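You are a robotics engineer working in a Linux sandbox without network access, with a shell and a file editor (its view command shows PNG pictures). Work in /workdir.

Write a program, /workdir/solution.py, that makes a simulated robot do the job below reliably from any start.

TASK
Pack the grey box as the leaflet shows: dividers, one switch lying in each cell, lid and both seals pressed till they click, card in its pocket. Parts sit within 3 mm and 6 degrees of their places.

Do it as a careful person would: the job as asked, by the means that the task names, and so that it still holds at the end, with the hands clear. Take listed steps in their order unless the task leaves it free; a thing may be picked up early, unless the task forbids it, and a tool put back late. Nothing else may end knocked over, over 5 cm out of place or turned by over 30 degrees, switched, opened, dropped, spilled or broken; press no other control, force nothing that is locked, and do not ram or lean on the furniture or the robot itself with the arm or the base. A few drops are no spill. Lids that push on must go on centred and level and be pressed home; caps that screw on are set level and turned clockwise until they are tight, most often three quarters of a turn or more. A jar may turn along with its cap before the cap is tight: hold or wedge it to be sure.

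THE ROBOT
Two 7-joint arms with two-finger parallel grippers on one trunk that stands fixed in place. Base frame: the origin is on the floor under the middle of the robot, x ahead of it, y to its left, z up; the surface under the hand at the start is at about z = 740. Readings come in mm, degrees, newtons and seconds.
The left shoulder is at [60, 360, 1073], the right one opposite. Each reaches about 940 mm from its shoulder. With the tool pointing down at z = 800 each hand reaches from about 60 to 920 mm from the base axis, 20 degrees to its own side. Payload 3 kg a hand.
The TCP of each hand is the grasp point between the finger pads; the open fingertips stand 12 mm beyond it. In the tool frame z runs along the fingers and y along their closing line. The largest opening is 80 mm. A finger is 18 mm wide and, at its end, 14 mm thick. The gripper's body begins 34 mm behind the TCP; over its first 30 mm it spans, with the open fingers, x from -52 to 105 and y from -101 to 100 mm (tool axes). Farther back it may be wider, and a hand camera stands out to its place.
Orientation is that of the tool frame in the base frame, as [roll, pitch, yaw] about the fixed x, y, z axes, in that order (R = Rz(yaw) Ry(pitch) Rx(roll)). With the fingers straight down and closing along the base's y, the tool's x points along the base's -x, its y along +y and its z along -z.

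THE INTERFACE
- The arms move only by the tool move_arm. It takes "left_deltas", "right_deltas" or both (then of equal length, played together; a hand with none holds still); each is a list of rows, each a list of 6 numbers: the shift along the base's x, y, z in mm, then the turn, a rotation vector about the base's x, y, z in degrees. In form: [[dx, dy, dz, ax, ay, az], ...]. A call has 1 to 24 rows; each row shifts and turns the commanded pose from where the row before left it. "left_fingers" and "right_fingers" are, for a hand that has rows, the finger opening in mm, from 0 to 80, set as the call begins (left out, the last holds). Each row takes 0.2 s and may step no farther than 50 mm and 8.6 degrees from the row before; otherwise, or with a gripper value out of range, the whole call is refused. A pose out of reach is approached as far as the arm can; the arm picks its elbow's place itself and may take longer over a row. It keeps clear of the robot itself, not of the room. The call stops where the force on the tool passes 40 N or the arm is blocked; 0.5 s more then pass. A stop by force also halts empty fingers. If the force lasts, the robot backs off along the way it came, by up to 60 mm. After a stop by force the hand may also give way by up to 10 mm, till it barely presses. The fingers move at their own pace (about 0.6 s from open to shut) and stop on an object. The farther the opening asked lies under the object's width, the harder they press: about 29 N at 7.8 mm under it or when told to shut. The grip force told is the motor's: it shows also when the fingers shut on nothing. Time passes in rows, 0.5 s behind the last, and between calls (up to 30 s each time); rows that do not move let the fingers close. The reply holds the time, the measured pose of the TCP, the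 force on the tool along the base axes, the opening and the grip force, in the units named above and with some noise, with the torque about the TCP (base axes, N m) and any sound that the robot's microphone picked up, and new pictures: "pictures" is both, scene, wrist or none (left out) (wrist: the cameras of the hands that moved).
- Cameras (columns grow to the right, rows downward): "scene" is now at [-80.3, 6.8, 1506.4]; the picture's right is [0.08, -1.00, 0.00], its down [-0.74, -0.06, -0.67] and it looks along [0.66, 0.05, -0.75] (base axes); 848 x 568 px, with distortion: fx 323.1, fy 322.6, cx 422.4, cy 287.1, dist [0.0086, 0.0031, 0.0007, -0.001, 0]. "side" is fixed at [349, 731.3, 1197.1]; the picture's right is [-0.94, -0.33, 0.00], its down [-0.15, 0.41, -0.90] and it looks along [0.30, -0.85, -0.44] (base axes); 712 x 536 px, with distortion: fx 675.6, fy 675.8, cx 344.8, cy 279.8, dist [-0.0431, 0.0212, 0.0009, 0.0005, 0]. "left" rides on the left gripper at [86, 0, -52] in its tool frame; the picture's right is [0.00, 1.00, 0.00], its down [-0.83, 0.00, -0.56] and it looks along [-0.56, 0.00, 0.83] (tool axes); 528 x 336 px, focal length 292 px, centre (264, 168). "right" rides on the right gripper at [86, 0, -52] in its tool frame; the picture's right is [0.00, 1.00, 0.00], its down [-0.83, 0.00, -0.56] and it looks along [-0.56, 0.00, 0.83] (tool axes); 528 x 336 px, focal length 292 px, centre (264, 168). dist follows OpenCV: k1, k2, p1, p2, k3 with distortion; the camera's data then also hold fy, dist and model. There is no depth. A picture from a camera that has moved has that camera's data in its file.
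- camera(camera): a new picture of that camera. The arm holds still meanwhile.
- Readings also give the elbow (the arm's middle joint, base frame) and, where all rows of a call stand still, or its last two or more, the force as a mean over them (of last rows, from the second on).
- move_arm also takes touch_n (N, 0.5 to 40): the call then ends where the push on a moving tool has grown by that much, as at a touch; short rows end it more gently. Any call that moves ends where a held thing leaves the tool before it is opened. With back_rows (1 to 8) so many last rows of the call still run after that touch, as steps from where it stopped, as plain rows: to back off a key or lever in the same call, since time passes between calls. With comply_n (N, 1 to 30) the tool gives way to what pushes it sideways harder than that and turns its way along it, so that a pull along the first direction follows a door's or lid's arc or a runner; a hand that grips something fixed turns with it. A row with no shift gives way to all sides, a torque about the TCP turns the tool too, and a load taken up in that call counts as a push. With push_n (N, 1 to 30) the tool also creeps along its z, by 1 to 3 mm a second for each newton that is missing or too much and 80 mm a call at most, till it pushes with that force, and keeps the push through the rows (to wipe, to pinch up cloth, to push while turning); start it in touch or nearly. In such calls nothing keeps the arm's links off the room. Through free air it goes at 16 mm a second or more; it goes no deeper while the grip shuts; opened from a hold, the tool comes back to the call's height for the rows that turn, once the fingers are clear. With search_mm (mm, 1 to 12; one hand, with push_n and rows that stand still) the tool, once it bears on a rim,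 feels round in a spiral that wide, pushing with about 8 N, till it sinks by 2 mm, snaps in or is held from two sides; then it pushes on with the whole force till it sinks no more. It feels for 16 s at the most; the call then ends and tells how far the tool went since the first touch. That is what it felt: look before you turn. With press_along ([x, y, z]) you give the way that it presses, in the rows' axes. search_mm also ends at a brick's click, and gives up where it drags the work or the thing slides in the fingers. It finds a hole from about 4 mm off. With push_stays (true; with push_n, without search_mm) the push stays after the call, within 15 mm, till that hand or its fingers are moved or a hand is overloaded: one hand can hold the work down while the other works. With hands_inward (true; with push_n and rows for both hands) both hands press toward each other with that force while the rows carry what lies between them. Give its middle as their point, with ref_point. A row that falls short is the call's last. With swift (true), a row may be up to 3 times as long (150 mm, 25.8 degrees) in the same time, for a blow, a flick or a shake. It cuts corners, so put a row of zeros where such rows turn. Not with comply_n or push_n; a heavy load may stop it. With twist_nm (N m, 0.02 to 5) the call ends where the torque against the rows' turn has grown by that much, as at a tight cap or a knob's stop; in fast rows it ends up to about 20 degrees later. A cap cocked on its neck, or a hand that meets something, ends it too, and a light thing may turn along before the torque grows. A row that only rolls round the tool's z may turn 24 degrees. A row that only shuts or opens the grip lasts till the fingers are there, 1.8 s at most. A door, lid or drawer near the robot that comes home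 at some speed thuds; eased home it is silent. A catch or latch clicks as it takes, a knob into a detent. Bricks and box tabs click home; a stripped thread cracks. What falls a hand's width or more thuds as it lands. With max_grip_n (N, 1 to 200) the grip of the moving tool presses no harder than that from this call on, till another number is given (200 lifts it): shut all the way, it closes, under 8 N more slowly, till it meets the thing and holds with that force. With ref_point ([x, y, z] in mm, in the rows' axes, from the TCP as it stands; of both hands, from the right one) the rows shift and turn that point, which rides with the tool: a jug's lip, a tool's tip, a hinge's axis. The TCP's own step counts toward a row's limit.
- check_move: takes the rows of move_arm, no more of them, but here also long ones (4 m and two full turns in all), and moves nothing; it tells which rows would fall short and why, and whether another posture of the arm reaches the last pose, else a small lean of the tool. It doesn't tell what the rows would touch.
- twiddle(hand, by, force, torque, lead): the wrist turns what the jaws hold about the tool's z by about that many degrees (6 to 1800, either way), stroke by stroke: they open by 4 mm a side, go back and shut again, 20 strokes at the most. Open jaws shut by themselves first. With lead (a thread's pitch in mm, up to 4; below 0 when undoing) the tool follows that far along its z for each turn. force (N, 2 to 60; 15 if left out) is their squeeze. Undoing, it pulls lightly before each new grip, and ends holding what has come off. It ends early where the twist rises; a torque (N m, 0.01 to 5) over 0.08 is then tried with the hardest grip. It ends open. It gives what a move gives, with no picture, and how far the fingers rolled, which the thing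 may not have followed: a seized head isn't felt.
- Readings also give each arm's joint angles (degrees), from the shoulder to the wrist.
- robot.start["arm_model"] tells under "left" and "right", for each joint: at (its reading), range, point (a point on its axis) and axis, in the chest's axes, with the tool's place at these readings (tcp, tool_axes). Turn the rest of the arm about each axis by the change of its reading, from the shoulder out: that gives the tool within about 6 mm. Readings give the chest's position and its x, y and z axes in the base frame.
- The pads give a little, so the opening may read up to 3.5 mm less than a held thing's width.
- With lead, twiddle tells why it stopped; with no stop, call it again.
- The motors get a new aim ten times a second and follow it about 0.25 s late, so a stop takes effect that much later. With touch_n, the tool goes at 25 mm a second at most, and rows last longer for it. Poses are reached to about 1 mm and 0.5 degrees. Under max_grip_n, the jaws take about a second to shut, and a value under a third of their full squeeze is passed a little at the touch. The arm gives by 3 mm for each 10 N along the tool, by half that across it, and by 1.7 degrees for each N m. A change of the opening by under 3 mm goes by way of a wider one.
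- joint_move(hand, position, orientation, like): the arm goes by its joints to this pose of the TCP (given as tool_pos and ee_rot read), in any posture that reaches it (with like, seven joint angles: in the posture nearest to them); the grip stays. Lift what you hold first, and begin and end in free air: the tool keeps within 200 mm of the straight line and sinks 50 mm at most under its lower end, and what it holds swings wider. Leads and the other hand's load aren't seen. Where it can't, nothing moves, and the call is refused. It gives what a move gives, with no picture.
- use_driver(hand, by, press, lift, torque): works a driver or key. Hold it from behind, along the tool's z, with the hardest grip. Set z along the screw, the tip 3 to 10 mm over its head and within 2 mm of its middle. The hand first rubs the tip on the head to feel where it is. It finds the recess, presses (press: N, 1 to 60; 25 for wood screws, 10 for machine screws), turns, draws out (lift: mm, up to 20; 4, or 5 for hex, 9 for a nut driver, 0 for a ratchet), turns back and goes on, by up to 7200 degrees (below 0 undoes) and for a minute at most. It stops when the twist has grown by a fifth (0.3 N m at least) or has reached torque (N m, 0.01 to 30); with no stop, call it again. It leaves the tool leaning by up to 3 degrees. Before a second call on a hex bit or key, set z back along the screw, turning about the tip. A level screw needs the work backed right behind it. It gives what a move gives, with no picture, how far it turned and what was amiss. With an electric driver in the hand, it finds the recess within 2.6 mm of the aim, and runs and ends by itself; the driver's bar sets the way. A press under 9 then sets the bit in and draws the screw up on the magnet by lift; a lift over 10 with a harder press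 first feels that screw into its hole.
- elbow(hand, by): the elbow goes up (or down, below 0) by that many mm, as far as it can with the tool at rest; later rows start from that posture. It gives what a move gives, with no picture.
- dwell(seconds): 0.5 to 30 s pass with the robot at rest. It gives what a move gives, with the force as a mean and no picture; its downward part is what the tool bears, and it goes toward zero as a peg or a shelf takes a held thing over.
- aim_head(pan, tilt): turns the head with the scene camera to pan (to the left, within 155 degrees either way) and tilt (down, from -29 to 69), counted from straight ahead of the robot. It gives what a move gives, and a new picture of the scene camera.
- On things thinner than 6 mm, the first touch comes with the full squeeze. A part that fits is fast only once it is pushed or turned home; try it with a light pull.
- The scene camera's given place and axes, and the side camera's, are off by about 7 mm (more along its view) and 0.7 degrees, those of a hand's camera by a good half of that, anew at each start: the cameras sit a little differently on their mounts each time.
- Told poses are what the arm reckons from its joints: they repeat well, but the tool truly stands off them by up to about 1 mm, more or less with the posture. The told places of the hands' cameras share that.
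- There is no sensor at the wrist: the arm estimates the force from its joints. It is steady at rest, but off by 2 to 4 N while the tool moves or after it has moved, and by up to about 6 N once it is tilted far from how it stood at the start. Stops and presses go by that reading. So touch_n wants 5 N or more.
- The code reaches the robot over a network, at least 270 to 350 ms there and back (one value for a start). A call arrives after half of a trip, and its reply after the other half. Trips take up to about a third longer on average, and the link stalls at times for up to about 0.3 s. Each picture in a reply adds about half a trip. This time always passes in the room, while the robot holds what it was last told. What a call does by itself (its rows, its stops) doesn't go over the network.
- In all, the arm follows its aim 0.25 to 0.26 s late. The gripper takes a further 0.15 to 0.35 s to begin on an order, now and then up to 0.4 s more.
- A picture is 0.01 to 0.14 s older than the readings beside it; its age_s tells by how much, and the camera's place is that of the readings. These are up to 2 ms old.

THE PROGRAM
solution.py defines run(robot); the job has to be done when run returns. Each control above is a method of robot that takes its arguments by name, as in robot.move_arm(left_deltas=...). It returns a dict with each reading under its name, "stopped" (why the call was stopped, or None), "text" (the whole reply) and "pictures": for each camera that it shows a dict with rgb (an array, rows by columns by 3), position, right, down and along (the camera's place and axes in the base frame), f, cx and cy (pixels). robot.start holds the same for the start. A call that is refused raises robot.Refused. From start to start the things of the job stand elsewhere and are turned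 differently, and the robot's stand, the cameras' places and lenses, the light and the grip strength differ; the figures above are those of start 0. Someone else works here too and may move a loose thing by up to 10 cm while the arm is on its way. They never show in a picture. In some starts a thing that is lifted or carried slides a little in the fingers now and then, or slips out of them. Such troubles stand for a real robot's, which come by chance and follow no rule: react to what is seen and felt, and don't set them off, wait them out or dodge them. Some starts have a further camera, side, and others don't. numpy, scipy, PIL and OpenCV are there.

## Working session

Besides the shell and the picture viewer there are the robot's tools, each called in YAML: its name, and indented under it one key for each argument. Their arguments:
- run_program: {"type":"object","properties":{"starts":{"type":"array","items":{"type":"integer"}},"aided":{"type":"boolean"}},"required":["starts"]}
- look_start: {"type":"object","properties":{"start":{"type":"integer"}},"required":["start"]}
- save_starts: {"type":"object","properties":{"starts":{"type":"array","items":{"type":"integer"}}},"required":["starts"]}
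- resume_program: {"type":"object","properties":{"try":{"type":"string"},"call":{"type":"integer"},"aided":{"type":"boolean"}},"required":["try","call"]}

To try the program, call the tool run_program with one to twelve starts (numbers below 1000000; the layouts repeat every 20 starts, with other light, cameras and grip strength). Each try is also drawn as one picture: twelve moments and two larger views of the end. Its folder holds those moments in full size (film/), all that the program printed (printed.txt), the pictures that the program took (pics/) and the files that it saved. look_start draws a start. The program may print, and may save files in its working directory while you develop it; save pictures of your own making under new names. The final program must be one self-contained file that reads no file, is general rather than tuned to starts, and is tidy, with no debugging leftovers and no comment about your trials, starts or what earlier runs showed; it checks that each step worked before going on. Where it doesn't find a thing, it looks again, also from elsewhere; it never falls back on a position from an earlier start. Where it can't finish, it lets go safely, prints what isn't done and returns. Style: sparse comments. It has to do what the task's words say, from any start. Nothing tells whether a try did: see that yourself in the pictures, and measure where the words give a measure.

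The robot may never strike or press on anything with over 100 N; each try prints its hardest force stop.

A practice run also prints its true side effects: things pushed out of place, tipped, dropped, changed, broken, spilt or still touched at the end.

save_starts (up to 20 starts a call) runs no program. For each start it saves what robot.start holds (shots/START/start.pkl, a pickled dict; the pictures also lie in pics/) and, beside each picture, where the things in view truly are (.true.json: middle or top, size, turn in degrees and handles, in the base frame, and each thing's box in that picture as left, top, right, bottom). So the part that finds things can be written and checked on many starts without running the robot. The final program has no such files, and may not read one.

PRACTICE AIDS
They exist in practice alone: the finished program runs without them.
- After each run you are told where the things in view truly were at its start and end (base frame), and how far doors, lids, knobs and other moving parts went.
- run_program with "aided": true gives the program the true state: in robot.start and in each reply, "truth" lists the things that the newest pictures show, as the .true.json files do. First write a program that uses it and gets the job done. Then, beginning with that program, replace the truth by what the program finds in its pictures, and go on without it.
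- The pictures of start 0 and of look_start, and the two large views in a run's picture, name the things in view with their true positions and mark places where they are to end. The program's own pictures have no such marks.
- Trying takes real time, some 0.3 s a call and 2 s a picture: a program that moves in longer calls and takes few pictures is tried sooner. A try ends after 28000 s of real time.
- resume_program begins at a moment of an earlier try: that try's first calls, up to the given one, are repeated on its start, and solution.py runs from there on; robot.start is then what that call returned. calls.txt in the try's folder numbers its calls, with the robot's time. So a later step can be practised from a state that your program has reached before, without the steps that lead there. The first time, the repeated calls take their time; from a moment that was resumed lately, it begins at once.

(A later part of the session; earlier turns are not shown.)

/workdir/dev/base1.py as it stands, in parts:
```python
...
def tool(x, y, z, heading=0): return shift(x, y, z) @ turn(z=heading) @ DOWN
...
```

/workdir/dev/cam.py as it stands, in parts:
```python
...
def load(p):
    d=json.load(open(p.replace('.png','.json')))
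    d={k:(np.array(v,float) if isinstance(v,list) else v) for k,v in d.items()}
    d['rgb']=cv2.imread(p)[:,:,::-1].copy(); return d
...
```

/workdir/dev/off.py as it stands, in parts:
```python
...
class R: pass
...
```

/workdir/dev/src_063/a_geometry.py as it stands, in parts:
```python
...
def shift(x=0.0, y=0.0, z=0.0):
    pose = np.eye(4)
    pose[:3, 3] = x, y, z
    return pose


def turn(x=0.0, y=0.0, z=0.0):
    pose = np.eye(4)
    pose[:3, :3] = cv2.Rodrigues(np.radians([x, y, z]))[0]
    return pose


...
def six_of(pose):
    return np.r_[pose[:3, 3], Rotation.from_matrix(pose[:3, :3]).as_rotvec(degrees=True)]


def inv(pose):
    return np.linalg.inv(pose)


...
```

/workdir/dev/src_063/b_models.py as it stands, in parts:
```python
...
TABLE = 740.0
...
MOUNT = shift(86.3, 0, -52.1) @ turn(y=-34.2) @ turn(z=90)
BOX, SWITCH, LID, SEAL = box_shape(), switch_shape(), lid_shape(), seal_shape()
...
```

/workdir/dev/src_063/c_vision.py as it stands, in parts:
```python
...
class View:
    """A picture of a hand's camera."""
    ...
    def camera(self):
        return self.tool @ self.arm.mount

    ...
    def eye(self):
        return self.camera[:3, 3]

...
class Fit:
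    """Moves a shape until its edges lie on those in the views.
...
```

run_program:
  starts: [208,209,210,211,212,213,214,215,216,217,218,219]

```text
start 208: the program ran to its end; ended at 722 s after 321 calls; force stops 0; side effects: none; picture: runs/063_start208/film.png
truly, at the start (base frame, mm): grey returnable box middle [546.0, -53.0, 760.0], turned -90.0 degrees; short divider middle [419.0, -148.0, 759.0], turned -90.0 degrees; short divider middle [385.0, -148.0, 759.0], turned -90.0 degrees; long divider middle [453.0, -148.0, 759.0], turned -90.0 degrees; finished switch middle [514.0, 227.0, 751.0], turned -24.0 degrees; finished switch middle [618.0, 204.0, 751.0], turned 29.0 degrees; finished switch middle [762.0, 220.0, 751.0], turned 160.0 degrees; finished switch middle [593.0, 131.0, 751.0], turned 1.0 degrees; finished switch middle [510.0, 137.0, 751.0], turned 71.0 degrees; finished switch middle [673.0, 96.0, 751.0], turned 134.0 degrees; pink kanban card middle [350.0, -148.0, 768.0], turned -90.0 degrees; yellow box lid middle [391.0, 91.0, 753.0], turned -84.0 degrees; red push seal middle [680.0, -38.0, 752.0], turned -139.0 degrees; red push seal middle [653.0, -254.0, 752.0], turned 122.0 degrees; white glide track middle [588.0, 323.0, 759.0], turned -90.0 degrees; grey pipe rail middle [586.0, 400.0, 760.0], turned 0.0 degrees
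truly, at the end (base frame, mm): grey returnable box middle [546.0, -52.0, 760.0], turned -90.0 degrees; short divider middle [552.0, -84.0, 760.0], turned 180.0 degrees; short divider middle [552.0, -20.0, 760.0], turned 0.0 degrees; long divider middle [552.0, -52.0, 760.0], turned -90.0 degrees; finished switch middle [581.0, -52.0, 755.0], turned -89.0 degrees; finished switch middle [580.0, 12.0, 755.0], turned -90.0 degrees; finished switch middle [524.0, 12.0, 755.0], turned -90.0 degrees; finished switch middle [580.0, -117.0, 755.0], turned -89.0 degrees; finished switch middle [524.0, -52.0, 755.0], turned -89.0 degrees; finished switch middle [524.0, -117.0, 755.0], turned -90.0 degrees; pink kanban card middle [488.0, -52.0, 769.0], turned -90.0 degrees; yellow box lid middle [552.0, -52.0, 786.0], turned -90.0 degrees; red push seal middle [552.0, -162.0, 778.0], turned 11.0 degrees; red push seal middle [552.0, 58.0, 778.0], turned -57.0 degrees; short blue post middle [432.0, 472.0, 775.0], turned -90.0 degrees; short blue post middle [432.0, 648.0, 775.0], turned -90.0 degrees
truly, parts that move: first cover tip slides from 0 (shut) to 4 (open) mm: 0 at the start, 0 to 0 on the way, 0 at the end; second cover tip slides from 0 (shut) to 4 (open) mm: 0 at the start, 0 to 0 on the way, 0 at the end; fourth cover tip slides from 0 (shut) to 4 (open) mm: 0 at the start, 0 to 0 on the way, 0 at the end

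start 209: the program ran to its end; ended at 878 s after 394 calls; force stops 0; side effects: none; picture: runs/063_start209/film.png
truly, at the start (base frame, mm): grey returnable box middle [714.0, -46.0, 760.0], turned -90.0 degrees; short divider middle [569.0, -148.0, 759.0], turned -90.0 degrees; short divider middle [535.0, -148.0, 759.0], turned -90.0 degrees; long divider middle [603.0, -148.0, 759.0], turned -90.0 degrees; finished switch middle [664.0, 241.0, 751.0], turned -6.0 degrees; finished switch middle [833.0, 119.0, 751.0], turned 20.0 degrees; finished switch middle [825.0, 193.0, 751.0], turned 25.0 degrees; finished switch middle [739.0, 224.0, 751.0], turned 33.0 degrees; finished switch middle [732.0, 153.0, 751.0], turned -2.0 degrees; finished switch middle [827.0, -17.0, 751.0], turned -85.0 degrees; pink kanban card middle [500.0, -148.0, 768.0], turned -90.0 degrees; yellow box lid middle [544.0, 126.0, 753.0], turned -89.0 degrees; red push seal middle [522.0, -291.0, 752.0], turned -174.0 degrees; red push seal middle [857.0, -75.0, 752.0], turned 116.0 degrees; small yellow bin middle [588.0, 328.0, 761.0], turned 3.0 degrees; steel pipe clip middle [510.0, 328.0, 753.0], turned -97.0 degrees
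truly, at the end (base frame, mm): grey returnable box middle [712.0, -46.0, 760.0], turned -90.0 degrees; short divider middle [718.0, -14.0, 760.0], turned -180.0 degrees; short divider middle [718.0, -78.0, 760.0], turned -180.0 degrees; long divider middle [718.0, -46.0, 760.0], turned -90.0 degrees; finished switch middle [746.0, 18.0, 755.0], turned -89.0 degrees; finished switch middle [746.0, -111.0, 755.0], turned -89.0 degrees; finished switch middle [690.0, -110.0, 755.0], turned -90.0 degrees; finished switch middle [690.0, 18.0, 755.0], turned -89.0 degrees; finished switch middle [691.0, -48.0, 755.0], turned -88.0 degrees; finished switch middle [747.0, -48.0, 755.0], turned -89.0 degrees; pink kanban card middle [653.0, -47.0, 769.0], turned -89.0 degrees; yellow box lid middle [718.0, -46.0, 786.0], turned -89.0 degrees; red push seal middle [719.0, -156.0, 778.0], turned -24.0 degrees; red push seal middle [717.0, 64.0, 778.0], turned 124.0 degrees; green sign middle [506.0, 560.0, 766.0], turned -90.0 degrees; short blue post middle [582.0, 648.0, 775.0], turned -90.0 degrees
truly, parts that move: first cover tip slides from 0 (shut) to 4 (open) mm: 0 at the start, 0 to 0 on the way, 0 at the end

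start 210: the program ran to its end; ended at 665 s after 310 calls; force stops 0; side effects: none; picture: runs/063_start210/film.png
truly, at the start (base frame, mm): grey returnable box middle [578.0, -8.0, 760.0], turned -93.0 degrees; short divider middle [419.0, -98.0, 759.0], turned -90.0 degrees; short divider middle [385.0, -98.0, 759.0], turned -90.0 degrees; long divider middle [453.0, -98.0, 759.0], turned -90.0 degrees; finished switch middle [521.0, 269.0, 751.0], turned 15.0 degrees; finished switch middle [518.0, 175.0, 751.0], turned 6.0 degrees; finished switch middle [606.0, 268.0, 751.0], turned -4.0 degrees; finished switch middle [597.0, 197.0, 751.0], turned -9.0 degrees; finished switch middle [768.0, 299.0, 751.0], turned -92.0 degrees; finished switch middle [707.0, 78.0, 751.0], turned 93.0 degrees; pink kanban card middle [350.0, -98.0, 768.0], turned -90.0 degrees; yellow box lid middle [392.0, 153.0, 753.0], turned -87.0 degrees; red push seal middle [300.0, -81.0, 752.0], turned 121.0 degrees; red push seal middle [349.0, -221.0, 752.0], turned 104.0 degrees; second cover tip middle [590.0, -414.0, 758.0], slid to 0.0 (shut 0.0, open 4.0); black switch cover middle [604.0, -416.0, 748.0], turned -9.0 degrees
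truly, at the end (base frame, mm): grey returnable box middle [579.0, -6.0, 760.0], turned -92.0 degrees; short divider middle [586.0, 26.0, 760.0], turned 177.0 degrees; short divider middle [583.0, -38.0, 760.0], turned 178.0 degrees; long divider middle [584.0, -6.0, 760.0], turned -92.0 degrees; finished switch middle [611.0, -71.0, 755.0], turned -90.0 degrees; finished switch middle [616.0, 57.0, 755.0], turned -92.0 degrees; finished switch middle [613.0, -7.0, 755.0], turned -91.0 degrees; finished switch middle [559.0, 58.0, 755.0], turned -92.0 degrees; finished switch middle [556.0, -5.0, 755.0], turned -92.0 degrees; finished switch middle [553.0, -70.0, 755.0], turned -92.0 degrees; pink kanban card middle [520.0, -3.0, 769.0], turned -92.0 degrees; yellow box lid middle [585.0, -6.0, 786.0], turned -92.0 degrees; red push seal middle [589.0, 104.0, 778.0], turned 148.0 degrees; red push seal middle [580.0, -116.0, 778.0], turned 131.0 degrees; short blue post middle [432.0, 522.0, 775.0], turned -90.0 degrees; long cream post middle [432.0, 460.0, 787.0], turned -90.0 degrees
truly, parts that move: second cover tip slides from 0 (shut) to 4 (open) mm: 0 at the start, 0 to 0 on the way, 0 at the end; first cover tip slides from 0 (shut) to 4 (open) mm: 0 at the start, 0 to 0 on the way, 0 at the end

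start 211: the program ran to its end; ended at 686 s after 319 calls; force stops 0; side effects: none; picture: runs/063_start211/film.png
truly, at the start (base frame, mm): grey returnable box middle [556.0, 56.0, 760.0], turned -91.0 degrees; short divider middle [419.0, -48.0, 759.0], turned -90.0 degrees; short divider middle [385.0, -48.0, 759.0], turned -90.0 degrees; long divider middle [453.0, -48.0, 759.0], turned -90.0 degrees; finished switch middle [581.0, 306.0, 751.0], turned -14.0 degrees; finished switch middle [730.0, 339.0, 751.0], turned -84.0 degrees; finished switch middle [693.0, 131.0, 751.0], turned 178.0 degrees; finished switch middle [512.0, 236.0, 751.0], turned -4.0 degrees; finished switch middle [661.0, 306.0, 751.0], turned -10.0 degrees; finished switch middle [683.0, 217.0, 751.0], turned -29.0 degrees; pink kanban card middle [350.0, -48.0, 768.0], turned -90.0 degrees; yellow box lid middle [394.0, 215.0, 753.0], turned -93.0 degrees; red push seal middle [522.0, -201.0, 752.0], turned 168.0 degrees; red push seal middle [518.0, -154.0, 752.0], turned -137.0 degrees; white glide track middle [588.0, 423.0, 759.0], turned -90.0 degrees; small yellow bin middle [438.0, 428.0, 761.0], turned 3.0 degrees
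truly, at the end (base frame, mm): grey returnable box middle [557.0, 55.0, 760.0], turned -91.0 degrees; short divider middle [563.0, 87.0, 760.0], turned -1.0 degrees; short divider middle [562.0, 23.0, 760.0], turned 179.0 degrees; long divider middle [562.0, 54.0, 760.0], turned -91.0 degrees; finished switch middle [592.0, 119.0, 755.0], turned -90.0 degrees; finished switch middle [535.0, 55.0, 755.0], turned -92.0 degrees; finished switch middle [535.0, 119.0, 755.0], turned -90.0 degrees; finished switch middle [591.0, 55.0, 755.0], turned -91.0 degrees; finished switch middle [589.0, -10.0, 755.0], turned -91.0 degrees; finished switch middle [534.0, -10.0, 755.0], turned -90.0 degrees; pink kanban card middle [498.0, 56.0, 769.0], turned -91.0 degrees; yellow box lid middle [562.0, 55.0, 786.0], turned -91.0 degrees; red push seal middle [561.0, -55.0, 778.0], turned 167.0 degrees; red push seal middle [564.0, 165.0, 778.0], turned -138.0 degrees; long cream post middle [432.0, 510.0, 787.0], turned -90.0 degrees; short blue post middle [432.0, 572.0, 775.0], turned -90.0 degrees
truly, parts that move: first cover tip slides from 0 (shut) to 4 (open) mm: 0 at the start, 0 to 0 on the way, 0 at the end; second cover tip slides from 0 (shut) to 4 (open) mm: 0 at the start, 0 to 0 on the way, 0 at the end

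start 212: the program ran to its end; ended at 620 s after 300 calls; force stops 0; side effects: none; picture: runs/063_start212/film.png
truly, at the start (base frame, mm): grey returnable box middle [552.0, -6.0, 760.0], turned -87.0 degrees; short divider middle [419.0, -98.0, 759.0], turned -90.0 degrees; short divider middle [385.0, -98.0, 759.0], turned -90.0 degrees; long divider middle [453.0, -98.0, 759.0], turned -90.0 degrees; finished switch middle [514.0, 276.0, 751.0], turned -9.0 degrees; finished switch middle [698.0, 68.0, 751.0], turned -71.0 degrees; finished switch middle [602.0, 258.0, 751.0], turned 24.0 degrees; finished switch middle [524.0, 203.0, 751.0], turned -12.0 degrees; finished switch middle [691.0, 156.0, 751.0], turned -114.0 degrees; finished switch middle [669.0, -186.0, 751.0], turned -86.0 degrees; pink kanban card middle [350.0, -98.0, 768.0], turned -90.0 degrees; yellow box lid middle [389.0, 145.0, 753.0], turned -96.0 degrees; red push seal middle [528.0, -203.0, 752.0], turned 6.0 degrees; red push seal middle [444.0, -231.0, 752.0], turned 31.0 degrees; white glide track middle [588.0, 373.0, 759.0], turned -90.0 degrees; second cover tip middle [590.0, -414.0, 758.0], slid to 0.0 (shut 0.0, open 4.0)
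truly, at the end (base frame, mm): grey returnable box middle [554.0, -5.0, 760.0], turned -86.0 degrees; short divider middle [558.0, 27.0, 760.0], turned -176.0 degrees; short divider middle [563.0, -37.0, 760.0], turned -176.0 degrees; long divider middle [560.0, -5.0, 760.0], turned -86.0 degrees; finished switch middle [584.0, 61.0, 755.0], turned -85.0 degrees; finished switch middle [531.0, -7.0, 755.0], turned -86.0 degrees; finished switch middle [591.0, -68.0, 755.0], turned -86.0 degrees; finished switch middle [588.0, -3.0, 755.0], turned -86.0 degrees; finished switch middle [528.0, 57.0, 755.0], turned -86.0 degrees; finished switch middle [537.0, -72.0, 755.0], turned -86.0 degrees; pink kanban card middle [496.0, -9.0, 769.0], turned -86.0 degrees; yellow box lid middle [560.0, -5.0, 786.0], turned -86.0 degrees; red push seal middle [568.0, -115.0, 778.0], turned 129.0 degrees; red push seal middle [552.0, 105.0, 778.0], turned -145.0 degrees; short blue post middle [432.0, 522.0, 775.0], turned -90.0 degrees; long cream post middle [432.0, 460.0, 787.0], turned -90.0 degrees
truly, parts that move: second cover tip slides from 0 (shut) to 4 (open) mm: 0 at the start, 0 to 0 on the way, 0 at the end; first cover tip slides from 0 (shut) to 4 (open) mm: 0 at the start, 0 to 0 on the way, 0 at the end

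start 213: the program ran to its end; ended at 676 s after 330 calls; force stops 0; side effects: none; picture: runs/063_start213/film.png
truly, at the start (base frame, mm): grey returnable box middle [704.0, 59.0, 760.0], turned -85.0 degrees; short divider middle [569.0, -48.0, 759.0], turned -90.0 degrees; short divider middle [535.0, -48.0, 759.0], turned -90.0 degrees; long divider middle [603.0, -48.0, 759.0], turned -90.0 degrees; finished switch middle [657.0, 231.0, 751.0], turned 48.0 degrees; finished switch middle [833.0, 73.0, 751.0], turned -171.0 degrees; finished switch middle [744.0, 230.0, 751.0], turned 79.0 degrees; finished switch middle [808.0, 318.0, 751.0], turned -105.0 degrees; finished switch middle [886.0, 322.0, 751.0], turned 67.0 degrees; finished switch middle [825.0, 153.0, 751.0], turned -9.0 degrees; pink kanban card middle [500.0, -48.0, 768.0], turned -90.0 degrees; yellow box lid middle [538.0, 237.0, 753.0], turned -89.0 degrees; red push seal middle [641.0, -152.0, 752.0], turned -19.0 degrees; red push seal middle [592.0, -173.0, 752.0], turned -76.0 degrees; steel pipe clip middle [510.0, 428.0, 753.0], turned -97.0 degrees; small yellow bin middle [588.0, 428.0, 761.0], turned 3.0 degrees
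truly, at the end (base frame, mm): grey returnable box middle [704.0, 59.0, 760.0], turned -86.0 degrees; short divider middle [708.0, 91.0, 760.0], turned 4.0 degrees; short divider middle [713.0, 27.0, 760.0], turned 4.0 degrees; long divider middle [710.0, 59.0, 760.0], turned -86.0 degrees; finished switch middle [735.0, 125.0, 755.0], turned -86.0 degrees; finished switch middle [678.0, 121.0, 755.0], turned -86.0 degrees; finished switch middle [681.0, 57.0, 755.0], turned -86.0 degrees; finished switch middle [739.0, 61.0, 755.0], turned -84.0 degrees; finished switch middle [687.0, -8.0, 755.0], turned -87.0 degrees; finished switch middle [742.0, -4.0, 755.0], turned -86.0 degrees; pink kanban card middle [646.0, 54.0, 769.0], turned -86.0 degrees; yellow box lid middle [710.0, 59.0, 786.0], turned -86.0 degrees; red push seal middle [718.0, -51.0, 778.0], turned 105.0 degrees; red push seal middle [702.0, 169.0, 778.0], turned -64.0 degrees; long cream post middle [582.0, 510.0, 787.0], turned -90.0 degrees; short blue post middle [582.0, 572.0, 775.0], turned -90.0 degrees
truly, parts that move: first cover tip slides from 0 (shut) to 4 (open) mm: 0 at the start, 0 to 0 on the way, 0 at the end; second cover tip slides from 0 (shut) to 4 (open) mm: 0 at the start, 0 to 0 on the way, 0 at the end

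start 214: the program ran to its end; ended at 838 s after 367 calls; force stops 0; side effects: none; picture: runs/063_start214/film.png
truly, at the start (base frame, mm): grey returnable box middle [500.0, 6.0, 760.0], turned -90.0 degrees; short divider middle [369.0, -98.0, 759.0], turned -90.0 degrees; short divider middle [335.0, -98.0, 759.0], turned -90.0 degrees; long divider middle [403.0, -98.0, 759.0], turned -90.0 degrees; finished switch middle [462.0, 239.0, 751.0], turned 124.0 degrees; finished switch middle [323.0, 33.0, 751.0], turned 122.0 degrees; finished switch middle [463.0, 164.0, 751.0], turned 175.0 degrees; finished switch middle [729.0, 248.0, 751.0], turned 27.0 degrees; finished switch middle [610.0, 284.0, 751.0], turned 146.0 degrees; finished switch middle [547.0, 179.0, 751.0], turned 59.0 degrees; pink kanban card middle [300.0, -98.0, 768.0], turned -90.0 degrees; yellow box lid middle [326.0, 203.0, 753.0], turned 92.0 degrees; red push seal middle [590.0, -14.0, 752.0], turned 28.0 degrees; red push seal middle [658.0, 32.0, 752.0], turned -73.0 degrees; fourth cover tip middle [620.0, -414.0, 758.0], slid to 0.0 (shut 0.0, open 4.0); second cover tip middle [540.0, -414.0, 758.0], slid to 0.0 (shut 0.0, open 4.0)
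truly, at the end (base frame, mm): grey returnable box middle [499.0, 7.0, 760.0], turned -90.0 degrees; short divider middle [505.0, -25.0, 760.0], turned -179.0 degrees; short divider middle [505.0, 39.0, 760.0], turned 1.0 degrees; long divider middle [505.0, 7.0, 760.0], turned -89.0 degrees; finished switch middle [475.0, 71.0, 755.0], turned -90.0 degrees; finished switch middle [534.0, -57.0, 755.0], turned -89.0 degrees; finished switch middle [533.0, 72.0, 755.0], turned -89.0 degrees; finished switch middle [476.0, 7.0, 755.0], turned -90.0 degrees; finished switch middle [478.0, -57.0, 755.0], turned -87.0 degrees; finished switch middle [532.0, 6.0, 755.0], turned -90.0 degrees; pink kanban card middle [441.0, 6.0, 769.0], turned -90.0 degrees; yellow box lid middle [505.0, 7.0, 786.0], turned 91.0 degrees; red push seal middle [506.0, -103.0, 778.0], turned 179.0 degrees; red push seal middle [504.0, 117.0, 778.0], turned 136.0 degrees; short blue post middle [382.0, 522.0, 775.0], turned -90.0 degrees; first cover tip middle [540.0, -478.0, 758.0], slid to 0.0 (shut 0.0, open 4.0)
truly, parts that move: fourth cover tip slides from 0 (shut) to 4 (open) mm: 0 at the start, 0 to 0 on the way, 0 at the end; second cover tip slides from 0 (shut) to 4 (open) mm: 0 at the start, 0 to 0 on the way, 0 at the end; first cover tip slides from 0 (shut) to 4 (open) mm: 0 at the start, 0 to 0 on the way, 0 at the end

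start 215: the program ran to its end; ended at 707 s after 329 calls; force stops 0; side effects: none; picture: runs/063_start215/film.png
truly, at the start (base frame, mm): grey returnable box middle [609.0, -39.0, 760.0], turned -88.0 degrees; short divider middle [469.0, -148.0, 759.0], turned -90.0 degrees; short divider middle [435.0, -148.0, 759.0], turned -90.0 degrees; long divider middle [503.0, -148.0, 759.0], turned -90.0 degrees; finished switch middle [595.0, 221.0, 751.0], turned 19.0 degrees; finished switch middle [887.0, 222.0, 751.0], turned -24.0 degrees; finished switch middle [634.0, 128.0, 751.0], turned -20.0 degrees; finished switch middle [722.0, -3.0, 751.0], turned 69.0 degrees; finished switch middle [761.0, 249.0, 751.0], turned 74.0 degrees; finished switch middle [716.0, 134.0, 751.0], turned 19.0 degrees; pink kanban card middle [400.0, -148.0, 768.0], turned -90.0 degrees; yellow box lid middle [451.0, 100.0, 753.0], turned -87.0 degrees; red push seal middle [746.0, -78.0, 752.0], turned -49.0 degrees; red push seal middle [649.0, -260.0, 752.0], turned -176.0 degrees; white glide track middle [638.0, 323.0, 759.0], turned -90.0 degrees; small yellow bin middle [488.0, 328.0, 761.0], turned 3.0 degrees
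truly, at the end (base frame, mm): grey returnable box middle [608.0, -38.0, 760.0], turned -89.0 degrees; short divider middle [614.0, -6.0, 760.0], turned -179.0 degrees; short divider middle [615.0, -70.0, 760.0], turned -179.0 degrees; long divider middle [614.0, -38.0, 760.0], turned -89.0 degrees; finished switch middle [642.0, -38.0, 755.0], turned -89.0 degrees; finished switch middle [587.0, -103.0, 755.0], turned -89.0 degrees; finished switch middle [642.0, 27.0, 755.0], turned -88.0 degrees; finished switch middle [586.0, -39.0, 755.0], turned -88.0 degrees; finished switch middle [585.0, 26.0, 755.0], turned -89.0 degrees; finished switch middle [644.0, -102.0, 755.0], turned -89.0 degrees; pink kanban card middle [550.0, -39.0, 769.0], turned -89.0 degrees; yellow box lid middle [614.0, -38.0, 786.0], turned -89.0 degrees; red push seal middle [613.0, 72.0, 778.0], turned -19.0 degrees; red push seal middle [616.0, -148.0, 778.0], turned 156.0 degrees; short blue post middle [482.0, 472.0, 775.0], turned -90.0 degrees; short blue post middle [482.0, 648.0, 775.0], turned -90.0 degrees
truly, parts that move: first cover tip slides from 0 (shut) to 4 (open) mm: 0 at the start, 0 to 0 on the way, 0 at the end

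start 216: the program ran to its end; ended at 899 s after 388 calls; force stops 0; side effects: none; picture: runs/063_start216/film.png
truly, at the start (base frame, mm): grey returnable box middle [664.0, -96.0, 760.0], turned -90.0 degrees; short divider middle [519.0, -198.0, 759.0], turned -90.0 degrees; short divider middle [485.0, -198.0, 759.0], turned -90.0 degrees; long divider middle [553.0, -198.0, 759.0], turned -90.0 degrees; finished switch middle [838.0, 236.0, 751.0], turned 6.0 degrees; finished switch middle [785.0, -27.0, 751.0], turned 59.0 degrees; finished switch middle [662.0, 189.0, 751.0], turned -81.0 degrees; finished switch middle [678.0, 90.0, 751.0], turned -24.0 degrees; finished switch middle [744.0, 163.0, 751.0], turned 89.0 degrees; finished switch middle [758.0, 80.0, 751.0], turned -16.0 degrees; pink kanban card middle [450.0, -198.0, 768.0], turned -90.0 degrees; yellow box lid middle [514.0, 53.0, 753.0], turned -91.0 degrees; red push seal middle [798.0, -129.0, 752.0], turned -67.0 degrees; red push seal middle [577.0, -94.0, 752.0], turned 120.0 degrees; long cream post middle [532.0, 360.0, 787.0], turned -90.0 degrees; small yellow bin middle [538.0, 278.0, 761.0], turned 3.0 degrees
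truly, at the end (base frame, mm): grey returnable box middle [665.0, -94.0, 760.0], turned -89.0 degrees; short divider middle [671.0, -63.0, 760.0], turned 1.0 degrees; short divider middle [672.0, -127.0, 760.0], turned -179.0 degrees; long divider middle [671.0, -95.0, 760.0], turned -89.0 degrees; finished switch middle [643.0, -160.0, 755.0], turned -89.0 degrees; finished switch middle [701.0, -159.0, 755.0], turned -88.0 degrees; finished switch middle [699.0, -30.0, 755.0], turned -89.0 degrees; finished switch middle [642.0, -95.0, 755.0], turned -90.0 degrees; finished switch middle [643.0, -31.0, 755.0], turned -89.0 degrees; finished switch middle [700.0, -94.0, 755.0], turned -88.0 degrees; pink kanban card middle [607.0, -95.0, 769.0], turned -89.0 degrees; yellow box lid middle [671.0, -94.0, 786.0], turned -89.0 degrees; red push seal middle [670.0, 16.0, 778.0], turned -35.0 degrees; red push seal middle [673.0, -204.0, 778.0], turned 120.0 degrees; short blue post middle [532.0, 598.0, 775.0], turned -90.0 degrees; green sign middle [456.0, 510.0, 766.0], turned -90.0 degrees
truly, parts that move: first cover tip slides from 0 (shut) to 4 (open) mm: 0 at the start, 0 to 0 on the way, 0 at the end

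start 217: the program ran to its end; ended at 720 s after 309 calls; force stops 0; side effects: none; picture: runs/063_start217/film.png
truly, at the start (base frame, mm): grey returnable box middle [664.0, -46.0, 760.0], turned -90.0 degrees; short divider middle [519.0, -148.0, 759.0], turned -90.0 degrees; short divider middle [485.0, -148.0, 759.0], turned -90.0 degrees; long divider middle [553.0, -148.0, 759.0], turned -90.0 degrees; finished switch middle [615.0, 223.0, 751.0], turned 94.0 degrees; finished switch middle [795.0, -91.0, 751.0], turned -154.0 degrees; finished switch middle [680.0, 192.0, 751.0], turned 0.0 degrees; finished switch middle [661.0, 116.0, 751.0], turned -157.0 degrees; finished switch middle [799.0, 227.0, 751.0], turned 172.0 degrees; finished switch middle [796.0, 79.0, 751.0], turned 21.0 degrees; pink kanban card middle [450.0, -148.0, 768.0], turned -90.0 degrees; yellow box lid middle [504.0, 122.0, 753.0], turned -87.0 degrees; red push seal middle [682.0, -266.0, 752.0], turned -42.0 degrees; red push seal middle [461.0, -47.0, 752.0], turned -99.0 degrees; white glide track middle [688.0, 323.0, 759.0], turned -90.0 degrees; small yellow bin middle [538.0, 328.0, 761.0], turned 3.0 degrees
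truly, at the end (base frame, mm): grey returnable box middle [667.0, -44.0, 760.0], turned -91.0 degrees; short divider middle [673.0, -12.0, 760.0], turned 179.0 degrees; short divider middle [672.0, -76.0, 760.0], turned 179.0 degrees; long divider middle [672.0, -44.0, 760.0], turned -91.0 degrees; finished switch middle [644.0, -44.0, 755.0], turned -91.0 degrees; finished switch middle [699.0, -110.0, 755.0], turned -91.0 degrees; finished switch middle [701.0, -45.0, 755.0], turned -90.0 degrees; finished switch middle [702.0, 20.0, 755.0], turned -90.0 degrees; finished switch middle [646.0, 20.0, 755.0], turned -91.0 degrees; finished switch middle [644.0, -108.0, 755.0], turned -91.0 degrees; pink kanban card middle [608.0, -43.0, 769.0], turned -91.0 degrees; yellow box lid middle [672.0, -44.0, 786.0], turned -91.0 degrees; red push seal middle [671.0, -154.0, 778.0], turned -43.0 degrees; red push seal middle [674.0, 66.0, 778.0], turned 109.0 degrees; green sign middle [456.0, 560.0, 766.0], turned -90.0 degrees; short blue post middle [532.0, 472.0, 775.0], turned -90.0 degrees
truly, parts that move: first cover tip slides from 0 (shut) to 4 (open) mm: 0 at the start, 0 to 0 on the way, 0 at the end

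start 218: the program ran to its end; ended at 741 s after 336 calls; force stops 0; side effects: none; picture: runs/063_start218/film.png
truly, at the start (base frame, mm): grey returnable box middle [514.0, -146.0, 760.0], turned -90.0 degrees; short divider middle [369.0, -248.0, 759.0], turned -90.0 degrees; short divider middle [335.0, -248.0, 759.0], turned -90.0 degrees; long divider middle [403.0, -248.0, 759.0], turned -90.0 degrees; finished switch middle [490.0, 100.0, 751.0], turned -133.0 degrees; finished switch middle [603.0, -330.0, 751.0], turned -179.0 degrees; finished switch middle [606.0, 96.0, 751.0], turned 57.0 degrees; finished switch middle [514.0, 30.0, 751.0], turned -3.0 degrees; finished switch middle [716.0, 118.0, 751.0], turned 80.0 degrees; finished switch middle [631.0, -102.0, 751.0], turned -110.0 degrees; pink kanban card middle [300.0, -248.0, 768.0], turned -90.0 degrees; yellow box lid middle [356.0, 25.0, 753.0], turned -95.0 degrees; red push seal middle [381.0, -131.0, 752.0], turned -175.0 degrees; red push seal middle [479.0, -377.0, 752.0], turned 9.0 degrees; second cover tip middle [540.0, -564.0, 758.0], slid to 0.0 (shut 0.0, open 4.0); small yellow bin middle [388.0, 228.0, 761.0], turned 3.0 degrees
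truly, at the end (base frame, mm): grey returnable box middle [515.0, -147.0, 760.0], turned -90.0 degrees; short divider middle [521.0, -179.0, 760.0], turned 0.0 degrees; short divider middle [520.0, -115.0, 760.0], turned 0.0 degrees; long divider middle [520.0, -148.0, 760.0], turned -90.0 degrees; finished switch middle [549.0, -84.0, 755.0], turned -88.0 degrees; finished switch middle [549.0, -213.0, 755.0], turned -90.0 degrees; finished switch middle [492.0, -148.0, 755.0], turned -89.0 degrees; finished switch middle [549.0, -147.0, 755.0], turned -88.0 degrees; finished switch middle [492.0, -213.0, 755.0], turned -90.0 degrees; finished switch middle [492.0, -84.0, 755.0], turned -89.0 degrees; pink kanban card middle [456.0, -147.0, 769.0], turned -90.0 degrees; yellow box lid middle [520.0, -147.0, 786.0], turned -90.0 degrees; red push seal middle [521.0, -257.0, 778.0], turned 156.0 degrees; red push seal middle [520.0, -37.0, 778.0], turned -171.0 degrees; second cover tip middle [540.0, -564.0, 758.0], slid to 0.0 (shut 0.0, open 4.0); short blue post middle [382.0, 548.0, 775.0], turned -90.0 degrees
truly, parts that move: second cover tip slides from 0 (shut) to 4 (open) mm: 0 at the start, 0 to 0 on the way, 0 at the end; fourth cover tip slides from 0 (shut) to 4 (open) mm: 0 at the start, 0 to 0 on the way, 0 at the end

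start 219: the program ran to its end; ended at 946 s after 417 calls; force stops 1, the hardest at 40 N; side effects: none; picture: runs/063_start219/film.png
truly, at the start (base frame, mm): grey returnable box middle [725.0, -158.0, 760.0], turned -79.0 degrees; short divider middle [519.0, -248.0, 759.0], turned -90.0 degrees; short divider middle [485.0, -248.0, 759.0], turned -90.0 degrees; long divider middle [553.0, -248.0, 759.0], turned -90.0 degrees; finished switch middle [616.0, 95.0, 751.0], turned -4.0 degrees; finished switch middle [617.0, 15.0, 751.0], turned -2.0 degrees; finished switch middle [694.0, 86.0, 751.0], turned 1.0 degrees; finished switch middle [706.0, 13.0, 751.0], turned -1.0 degrees; finished switch middle [843.0, 179.0, 751.0], turned 94.0 degrees; finished switch middle [780.0, 107.0, 751.0], turned 81.0 degrees; pink kanban card middle [450.0, -248.0, 768.0], turned -90.0 degrees; yellow box lid middle [499.0, 20.0, 753.0], turned -90.0 degrees; red push seal middle [474.0, -134.0, 752.0], turned -110.0 degrees; red push seal middle [639.0, -335.0, 752.0], turned 140.0 degrees; white glide track middle [688.0, 223.0, 759.0], turned -90.0 degrees; grey pipe rail middle [686.0, 300.0, 760.0], turned 0.0 degrees
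truly, at the end (base frame, mm): grey returnable box middle [754.0, -167.0, 760.0], turned -79.0 degrees; short divider middle [766.0, -197.0, 760.0], turned -169.0 degrees; short divider middle [754.0, -134.0, 760.0], turned -169.0 degrees; long divider middle [759.0, -166.0, 760.0], turned -79.0 degrees; finished switch middle [775.0, -97.0, 755.0], turned -79.0 degrees; finished switch middle [786.0, -161.0, 755.0], turned -78.0 degrees; finished switch middle [745.0, -235.0, 755.0], turned -78.0 degrees; finished switch middle [800.0, -223.0, 755.0], turned -78.0 degrees; finished switch middle [733.0, -171.0, 755.0], turned -78.0 degrees; finished switch middle [719.0, -108.0, 755.0], turned -79.0 degrees; pink kanban card middle [697.0, -179.0, 769.0], turned -79.0 degrees; yellow box lid middle [760.0, -165.0, 786.0], turned -79.0 degrees; red push seal middle [738.0, -58.0, 778.0], turned -8.0 degrees; red push seal middle [781.0, -273.0, 778.0], turned -179.0 degrees; short blue post middle [532.0, 548.0, 775.0], turned -90.0 degrees; black pipe saddle middle [460.0, 554.0, 762.0], turned -84.0 degrees
truly, parts that move: second cover tip slides from 0 (shut) to 4 (open) mm: 0 at the start, 0 to 0 on the way, 0 at the end
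```

```bash
cd /workdir; ls runs/063_start219 | head; sed -n '1,3p;40,41p' runs/063_start219/calls.txt | cut -c1-330; grep -n "limit" runs/063_start219/calls.txt | cut -c1-400; wc -c runs/063_*/printed.txt | tail -1
```

```text
calls.txt
film
film.png
pics
printed.txt
solution.py
1 2.8 s move_arm
2 5.7 s move_arm
3 9.6 s move_arm
40 115.0 s move_arm
41 117.5 s move_arm
0 total
```

View /workdir/runs/063_start219/film.png

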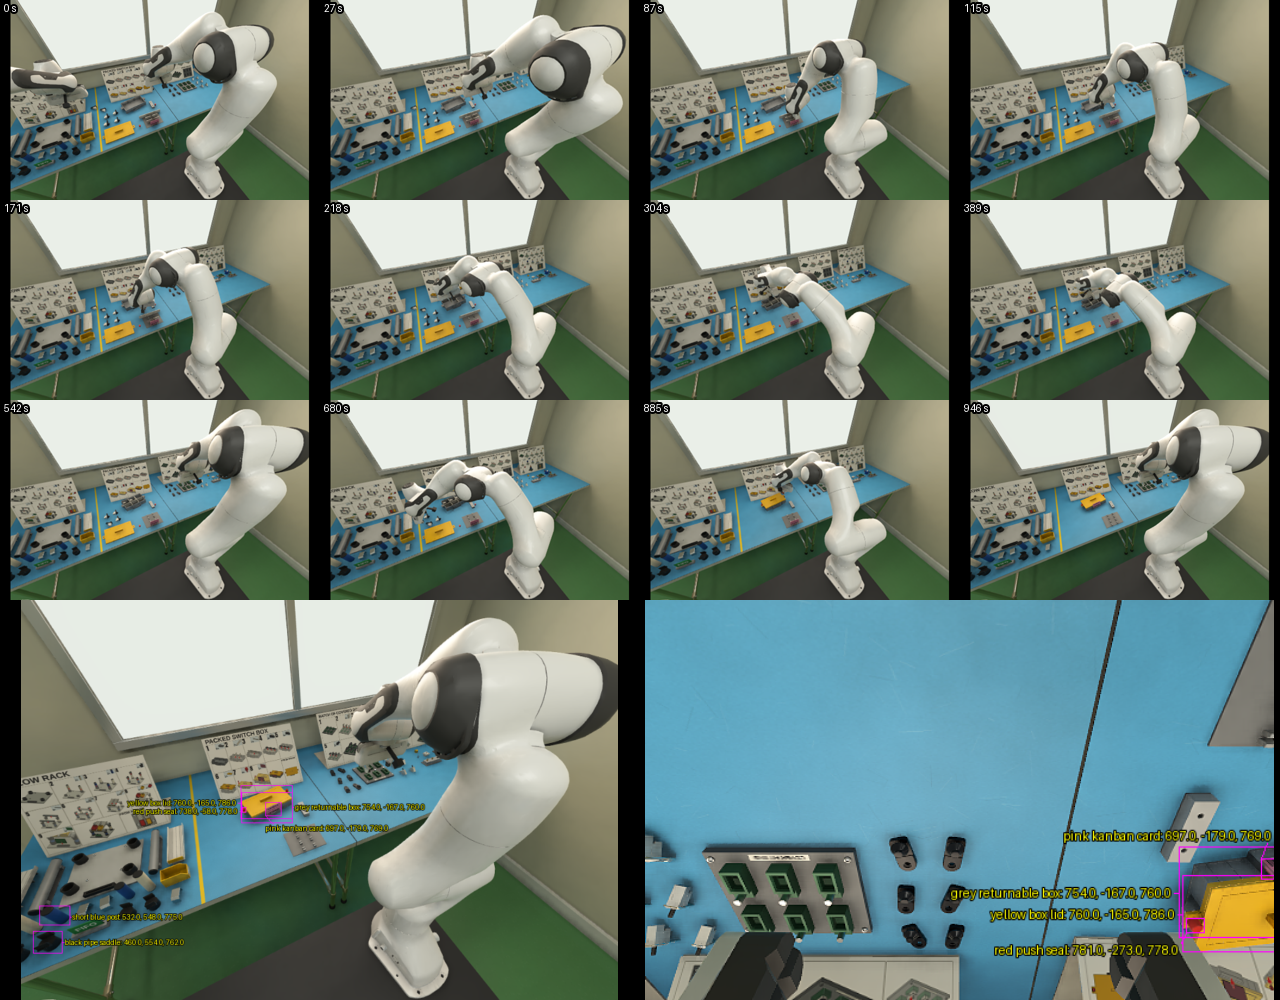

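```bash
cd /workdir; ls runs/063_start219/pics | grep png | tr '\n' ' ' | sed 's/\.png//g; s/_right/r/g; s/_left/l/g'; echo; awk '{$1="";$2="";print}' runs/063_start219/calls.txt | sort | uniq -c; cat runs/063_start219/pics/$(ls runs/063_start219/pics | grep json | sed -n 20p) | head -c 500
```

```text
000l 000r 000_scene 000_side 002r 004r 005r 007r 008r 010r 011r 014l 016l 017l 019l 021l 022l 026r 027r 036r 051r 053r 062r 063r 065r 066r 068r 069r 070r 072r 073r 076r 084r 102r 104r 112r 130r 133r 140r 158r 161r 168r 173r 174r 175r 176r 178r 180r 184r 185r 186r 192r 193r 194r 204r 212r 213r 214r 216r 224r 233r 237l 238l 246l 254l 261l 270r 271r 278r 282r 283r 285r 286r 287r 289r 293r 294r 295r 300r 301r 302r 308r 309r 310r 319r 321r 329r 338r 340r 348r 357r 359r 367r 376r 377r 378r 379r 381r 389r 404r 406r 414r 425r 427r 434r 446r 448r 455r 466r 
     34   s check_move
    383   s move_arm
{"position": [636.7, -207.3, 874.3], "right": [-0.1941, 0.981, -0.0045], "down": [0.8114, 0.1631, 0.5613], "along": [0.5513, 0.1052, -0.8276], "f": 292.5, "cx": 264.0, "cy": 168.0, "age_s": 0.032}
```

```bash
cd /workdir; cat > dev/sheet.py <<'E'
import sys,glob,cv2,numpy as np
d,k,cols=sys.argv[1],float(sys.argv[2]),int(sys.argv[3]); a,b=int(sys.argv[4]),int(sys.argv[5])
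ims=[]
for f in sorted(glob.glob(f'/workdir/runs/{d}/pics/*.png')):
    n=int(f.split('/')[-1][:3])
    if a<=n<=b:
        im=cv2.resize(cv2.imread(f),None,fx=k,fy=k,interpolation=cv2.INTER_AREA); cv2.putText(im,str(n),(2,12),0,.45,(0,0,255),1); ims.append(im)
while len(ims)%cols: ims.append(ims[0]*0)
cv2.imwrite('/workdir/pics/a.png',np.vstack([np.hstack(ims[i:i+cols]) for i in range(0,len(ims),cols)]))
E
python3 dev/sheet.py 063_start219 0.4 7 36 216
```

```text
(no output)
```

View /workdir/pics/a.png

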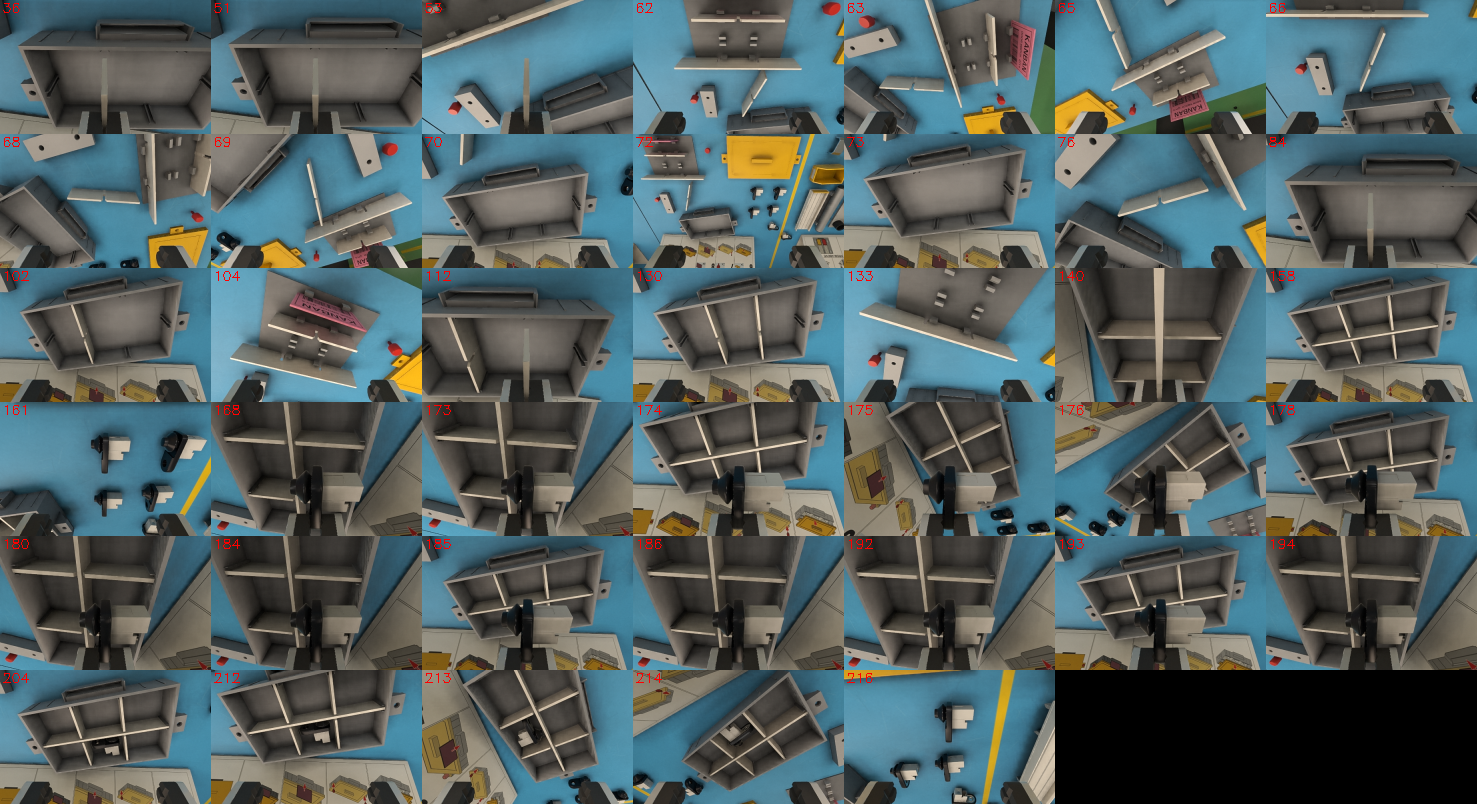

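```bash
cd /workdir/dev; sed -n '/^class View/,/def project/p' ../src/c_vision.py | head -32; cat > un.py <<'E'
from off import *
def uview(d,n,opening=80):
    f=glob.glob(f'/workdir/runs/{d}/pics/{n:03d}_*.png')[0]; j=json.load(open(f[:-3]+'json'))
    C=np.eye(4); C[:3]=np.array([j['right'],j['down'],j['along'],j['position']]).T
    a=R(); a.pose=C@inv(MOUNT); a.mount=MOUNT; a.opening=opening; a.load=None; a.table=TABLE; a.side='right'
    v=View(a,{**j,'rgb':cv2.imread(f)[:,:,::-1].copy()}); v.call=n; return v
if __name__=='__main__':
    for n in (36,51,53,62,63,66,68,70,73,158,178,204):
        v=uview('063_start219',n,3 if n<60 else 80); out=[]
        for c in ((731,-157),(760,-166)):
            f=Fit([v],BOX,shift(*c,740)@turn(z=-79),(5,5,3,.5,.5,2)); out.append(f'{f.support:.2f} {six_of(f.pose)[[0,1,5]].round()}')
        print(n,v.tool[:3,3].round(),*out)
E
python3 un.py; sed -n 36,56p ../runs/063_start219/calls.txt | tr '\n' ';' | sed 's/ s move_arm//g'
```

```text
class View:
    """A picture of a hand's camera."""

    def __init__(self, arm, picture):
        self.arm, self.opening = arm, arm.opening
        self.focal, self.centre = picture['f'], np.array([picture['cx'], picture['cy']]) - 0.5
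        axes = Rotation.from_matrix(np.c_[picture['right'], picture['down'], picture['along']]).as_matrix()
        self.tool = arm.pose.copy()
        self.tool[:3, :3] = axes @ MOUNT[:3, :3].T
        rgb = picture['rgb'].astype(np.float32)
        self.size = np.array(rgb.shape[1::-1])
        self.colours = cv2.GaussianBlur(cv2.cvtColor(rgb, cv2.COLOR_RGB2YCrCb), (0, 0), 0.6)
        self.paints = paints_of(rgb)
        pinkness = cv2.GaussianBlur(rgb @ np.float32([0.5, -1, 0.5]), (0, 0), 0.8).clip(0)
        self.unprinted = np.dstack([cv2.morphologyEx(pinkness, cv2.MORPH_CLOSE, np.ones((9, 9)))] * 3)
        self.fingers = (finger_shape(self.opening), self.tool)

    @property
    def camera(self):
        return self.tool @ self.arm.mount

    @property
    def eye(self):
        return self.camera[:3, 3]

    @property
    def field(self):
        """The middle and the radius of the patch of table that the picture shows well."""
        return self.onto(apply(self.camera, (0, 0, 100)), TABLE), 1.1 * (self.eye[2] - TABLE)

    def lens(self, points):
        return points[..., :2] / np.maximum(points[..., 2:], 1) * self.focal + self.centre
36 [ 721. -191.  822.] 0.51 [ 728. -163.  -79.] 0.28 [ 756. -166.  -79.]
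51 [ 722. -192.  824.] 0.54 [ 727. -165.  -79.] 0.32 [ 753. -167.  -79.]
53 [ 611. -215.  826.] 0.63 [ 728. -156.  -79.] 0.54 [ 757. -165.  -79.]
62 [ 533. -248.  878.] 0.22 [ 731. -161.  -80.] 0.80 [ 760. -169.  -78.]
63 [ 548. -266.  878.] 0.12 [ 730. -158.  -78.] 0.56 [ 770. -170.  -80.]
66 [ 606. -219.  878.] 0.23 [ 728. -162.  -80.] 0.66 [ 761. -170.  -79.]
68 [ 620. -237.  878.] 0.16 [ 734. -155.  -80.] 0.58 [ 765. -171.  -80.]
70 [ 712. -156.  878.] 0.13 [ 737. -162.  -80.] 0.53 [ 755. -163.  -79.]
73 [ 738. -166.  878.] 0.20 [ 735. -163.  -80.] 0.53 [ 754. -162.  -79.]
158 [ 741. -167.  878.] 0.21 [ 736. -164.  -79.] 0.54 [ 757. -175.  -79.]
178 [ 741. -166.  878.] 0.23 [ 736. -164.  -79.] 0.51 [ 756. -174.  -79.]
204 [ 740. -166.  879.] 0.21 [ 736. -164.  -79.] 0.50 [ 760. -172.  -79.]
36 107.9;37 109.4;38 111.5;39 112.7 s check_move;40 115.0;41 117.5;42 119.2;43 120.5;44 122.6;45 124.4;46 125.9;47 128.2;48 131.6;49 134.9;50 140.6;51 144.0;52 147.3;53 152.8;54 156.6;55 161.3;56 162.5 s check_move;
```

```bash
cd /workdir; cat > solution.py <<'E'
def run(robot):
    s = robot.start
    print({k: s.get(k) for k in ('time_s', 'stopped', 'heard', 'right_tool_pos', 'right_ee_rot', 'right_wrist_force', 'right_opening')})
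    robot.camera(camera='right')
E
```

```text
(no output)
```

resume_program:
  try: "063_start219"
  call: 43

```text
start 219: the program ran to its end; ended at 121 s after 1 calls; force stops 0; side effects: pk cross is still touched; picture: runs/064_start219/film.png
truly, at the start (base frame, mm): grey returnable box middle [725.0, -158.0, 760.0], turned -79.0 degrees; short divider middle [519.0, -248.0, 759.0], turned -90.0 degrees; short divider middle [485.0, -248.0, 759.0], turned -90.0 degrees; long divider middle [553.0, -248.0, 759.0], turned -90.0 degrees; finished switch middle [616.0, 95.0, 751.0], turned -4.0 degrees; finished switch middle [617.0, 15.0, 751.0], turned -2.0 degrees; finished switch middle [694.0, 86.0, 751.0], turned 1.0 degrees; finished switch middle [706.0, 13.0, 751.0], turned -1.0 degrees; finished switch middle [843.0, 179.0, 751.0], turned 94.0 degrees; finished switch middle [780.0, 107.0, 751.0], turned 81.0 degrees; pink kanban card middle [450.0, -248.0, 768.0], turned -90.0 degrees; yellow box lid middle [499.0, 20.0, 753.0], turned -90.0 degrees; red push seal middle [474.0, -134.0, 752.0], turned -110.0 degrees; red push seal middle [639.0, -335.0, 752.0], turned 140.0 degrees; white glide track middle [688.0, 223.0, 759.0], turned -90.0 degrees; grey pipe rail middle [686.0, 300.0, 760.0], turned 0.0 degrees
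truly, at the end (base frame, mm): grey returnable box middle [724.0, -159.0, 760.0], turned -79.0 degrees; short divider middle [625.0, -220.0, 760.0], turned 161.0 degrees; short divider middle [485.0, -248.0, 759.0], turned -90.0 degrees; long divider middle [553.0, -248.0, 759.0], turned -90.0 degrees; finished switch middle [616.0, 95.0, 751.0], turned -4.0 degrees; finished switch middle [617.0, 15.0, 751.0], turned -2.0 degrees; finished switch middle [694.0, 86.0, 751.0], turned 1.0 degrees; finished switch middle [706.0, 13.0, 751.0], turned -1.0 degrees; finished switch middle [843.0, 179.0, 751.0], turned 94.0 degrees; finished switch middle [780.0, 107.0, 751.0], turned 81.0 degrees; pink kanban card middle [450.0, -248.0, 768.0], turned -90.0 degrees; yellow box lid middle [499.0, 20.0, 753.0], turned -90.0 degrees; red push seal middle [474.0, -134.0, 752.0], turned -110.0 degrees; red push seal middle [639.0, -335.0, 752.0], turned 140.0 degrees; short blue post middle [532.0, 548.0, 775.0], turned -90.0 degrees; black pipe saddle middle [460.0, 554.0, 762.0], turned -84.0 degrees
truly, parts that move: second cover tip slides from 0 (shut) to 4 (open) mm: 0 at the start, 0 to 0 on the way, 0 at the end
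{'time_s': 120.5, 'stopped': "stopped in row 3 (right hand): the force on the tool changed by as much as was asked; the commanded pose now lies on the row's line, as far along as the tool got", 'heard': None, 'right_tool_pos': [611.1, -214.8, 777.7], 'right_ee_rot': [-179.9, -0.1, 161.0], 'right_wrist_force': [-0.2, 0.1, 0.9], 'right_opening': 2.0}
```

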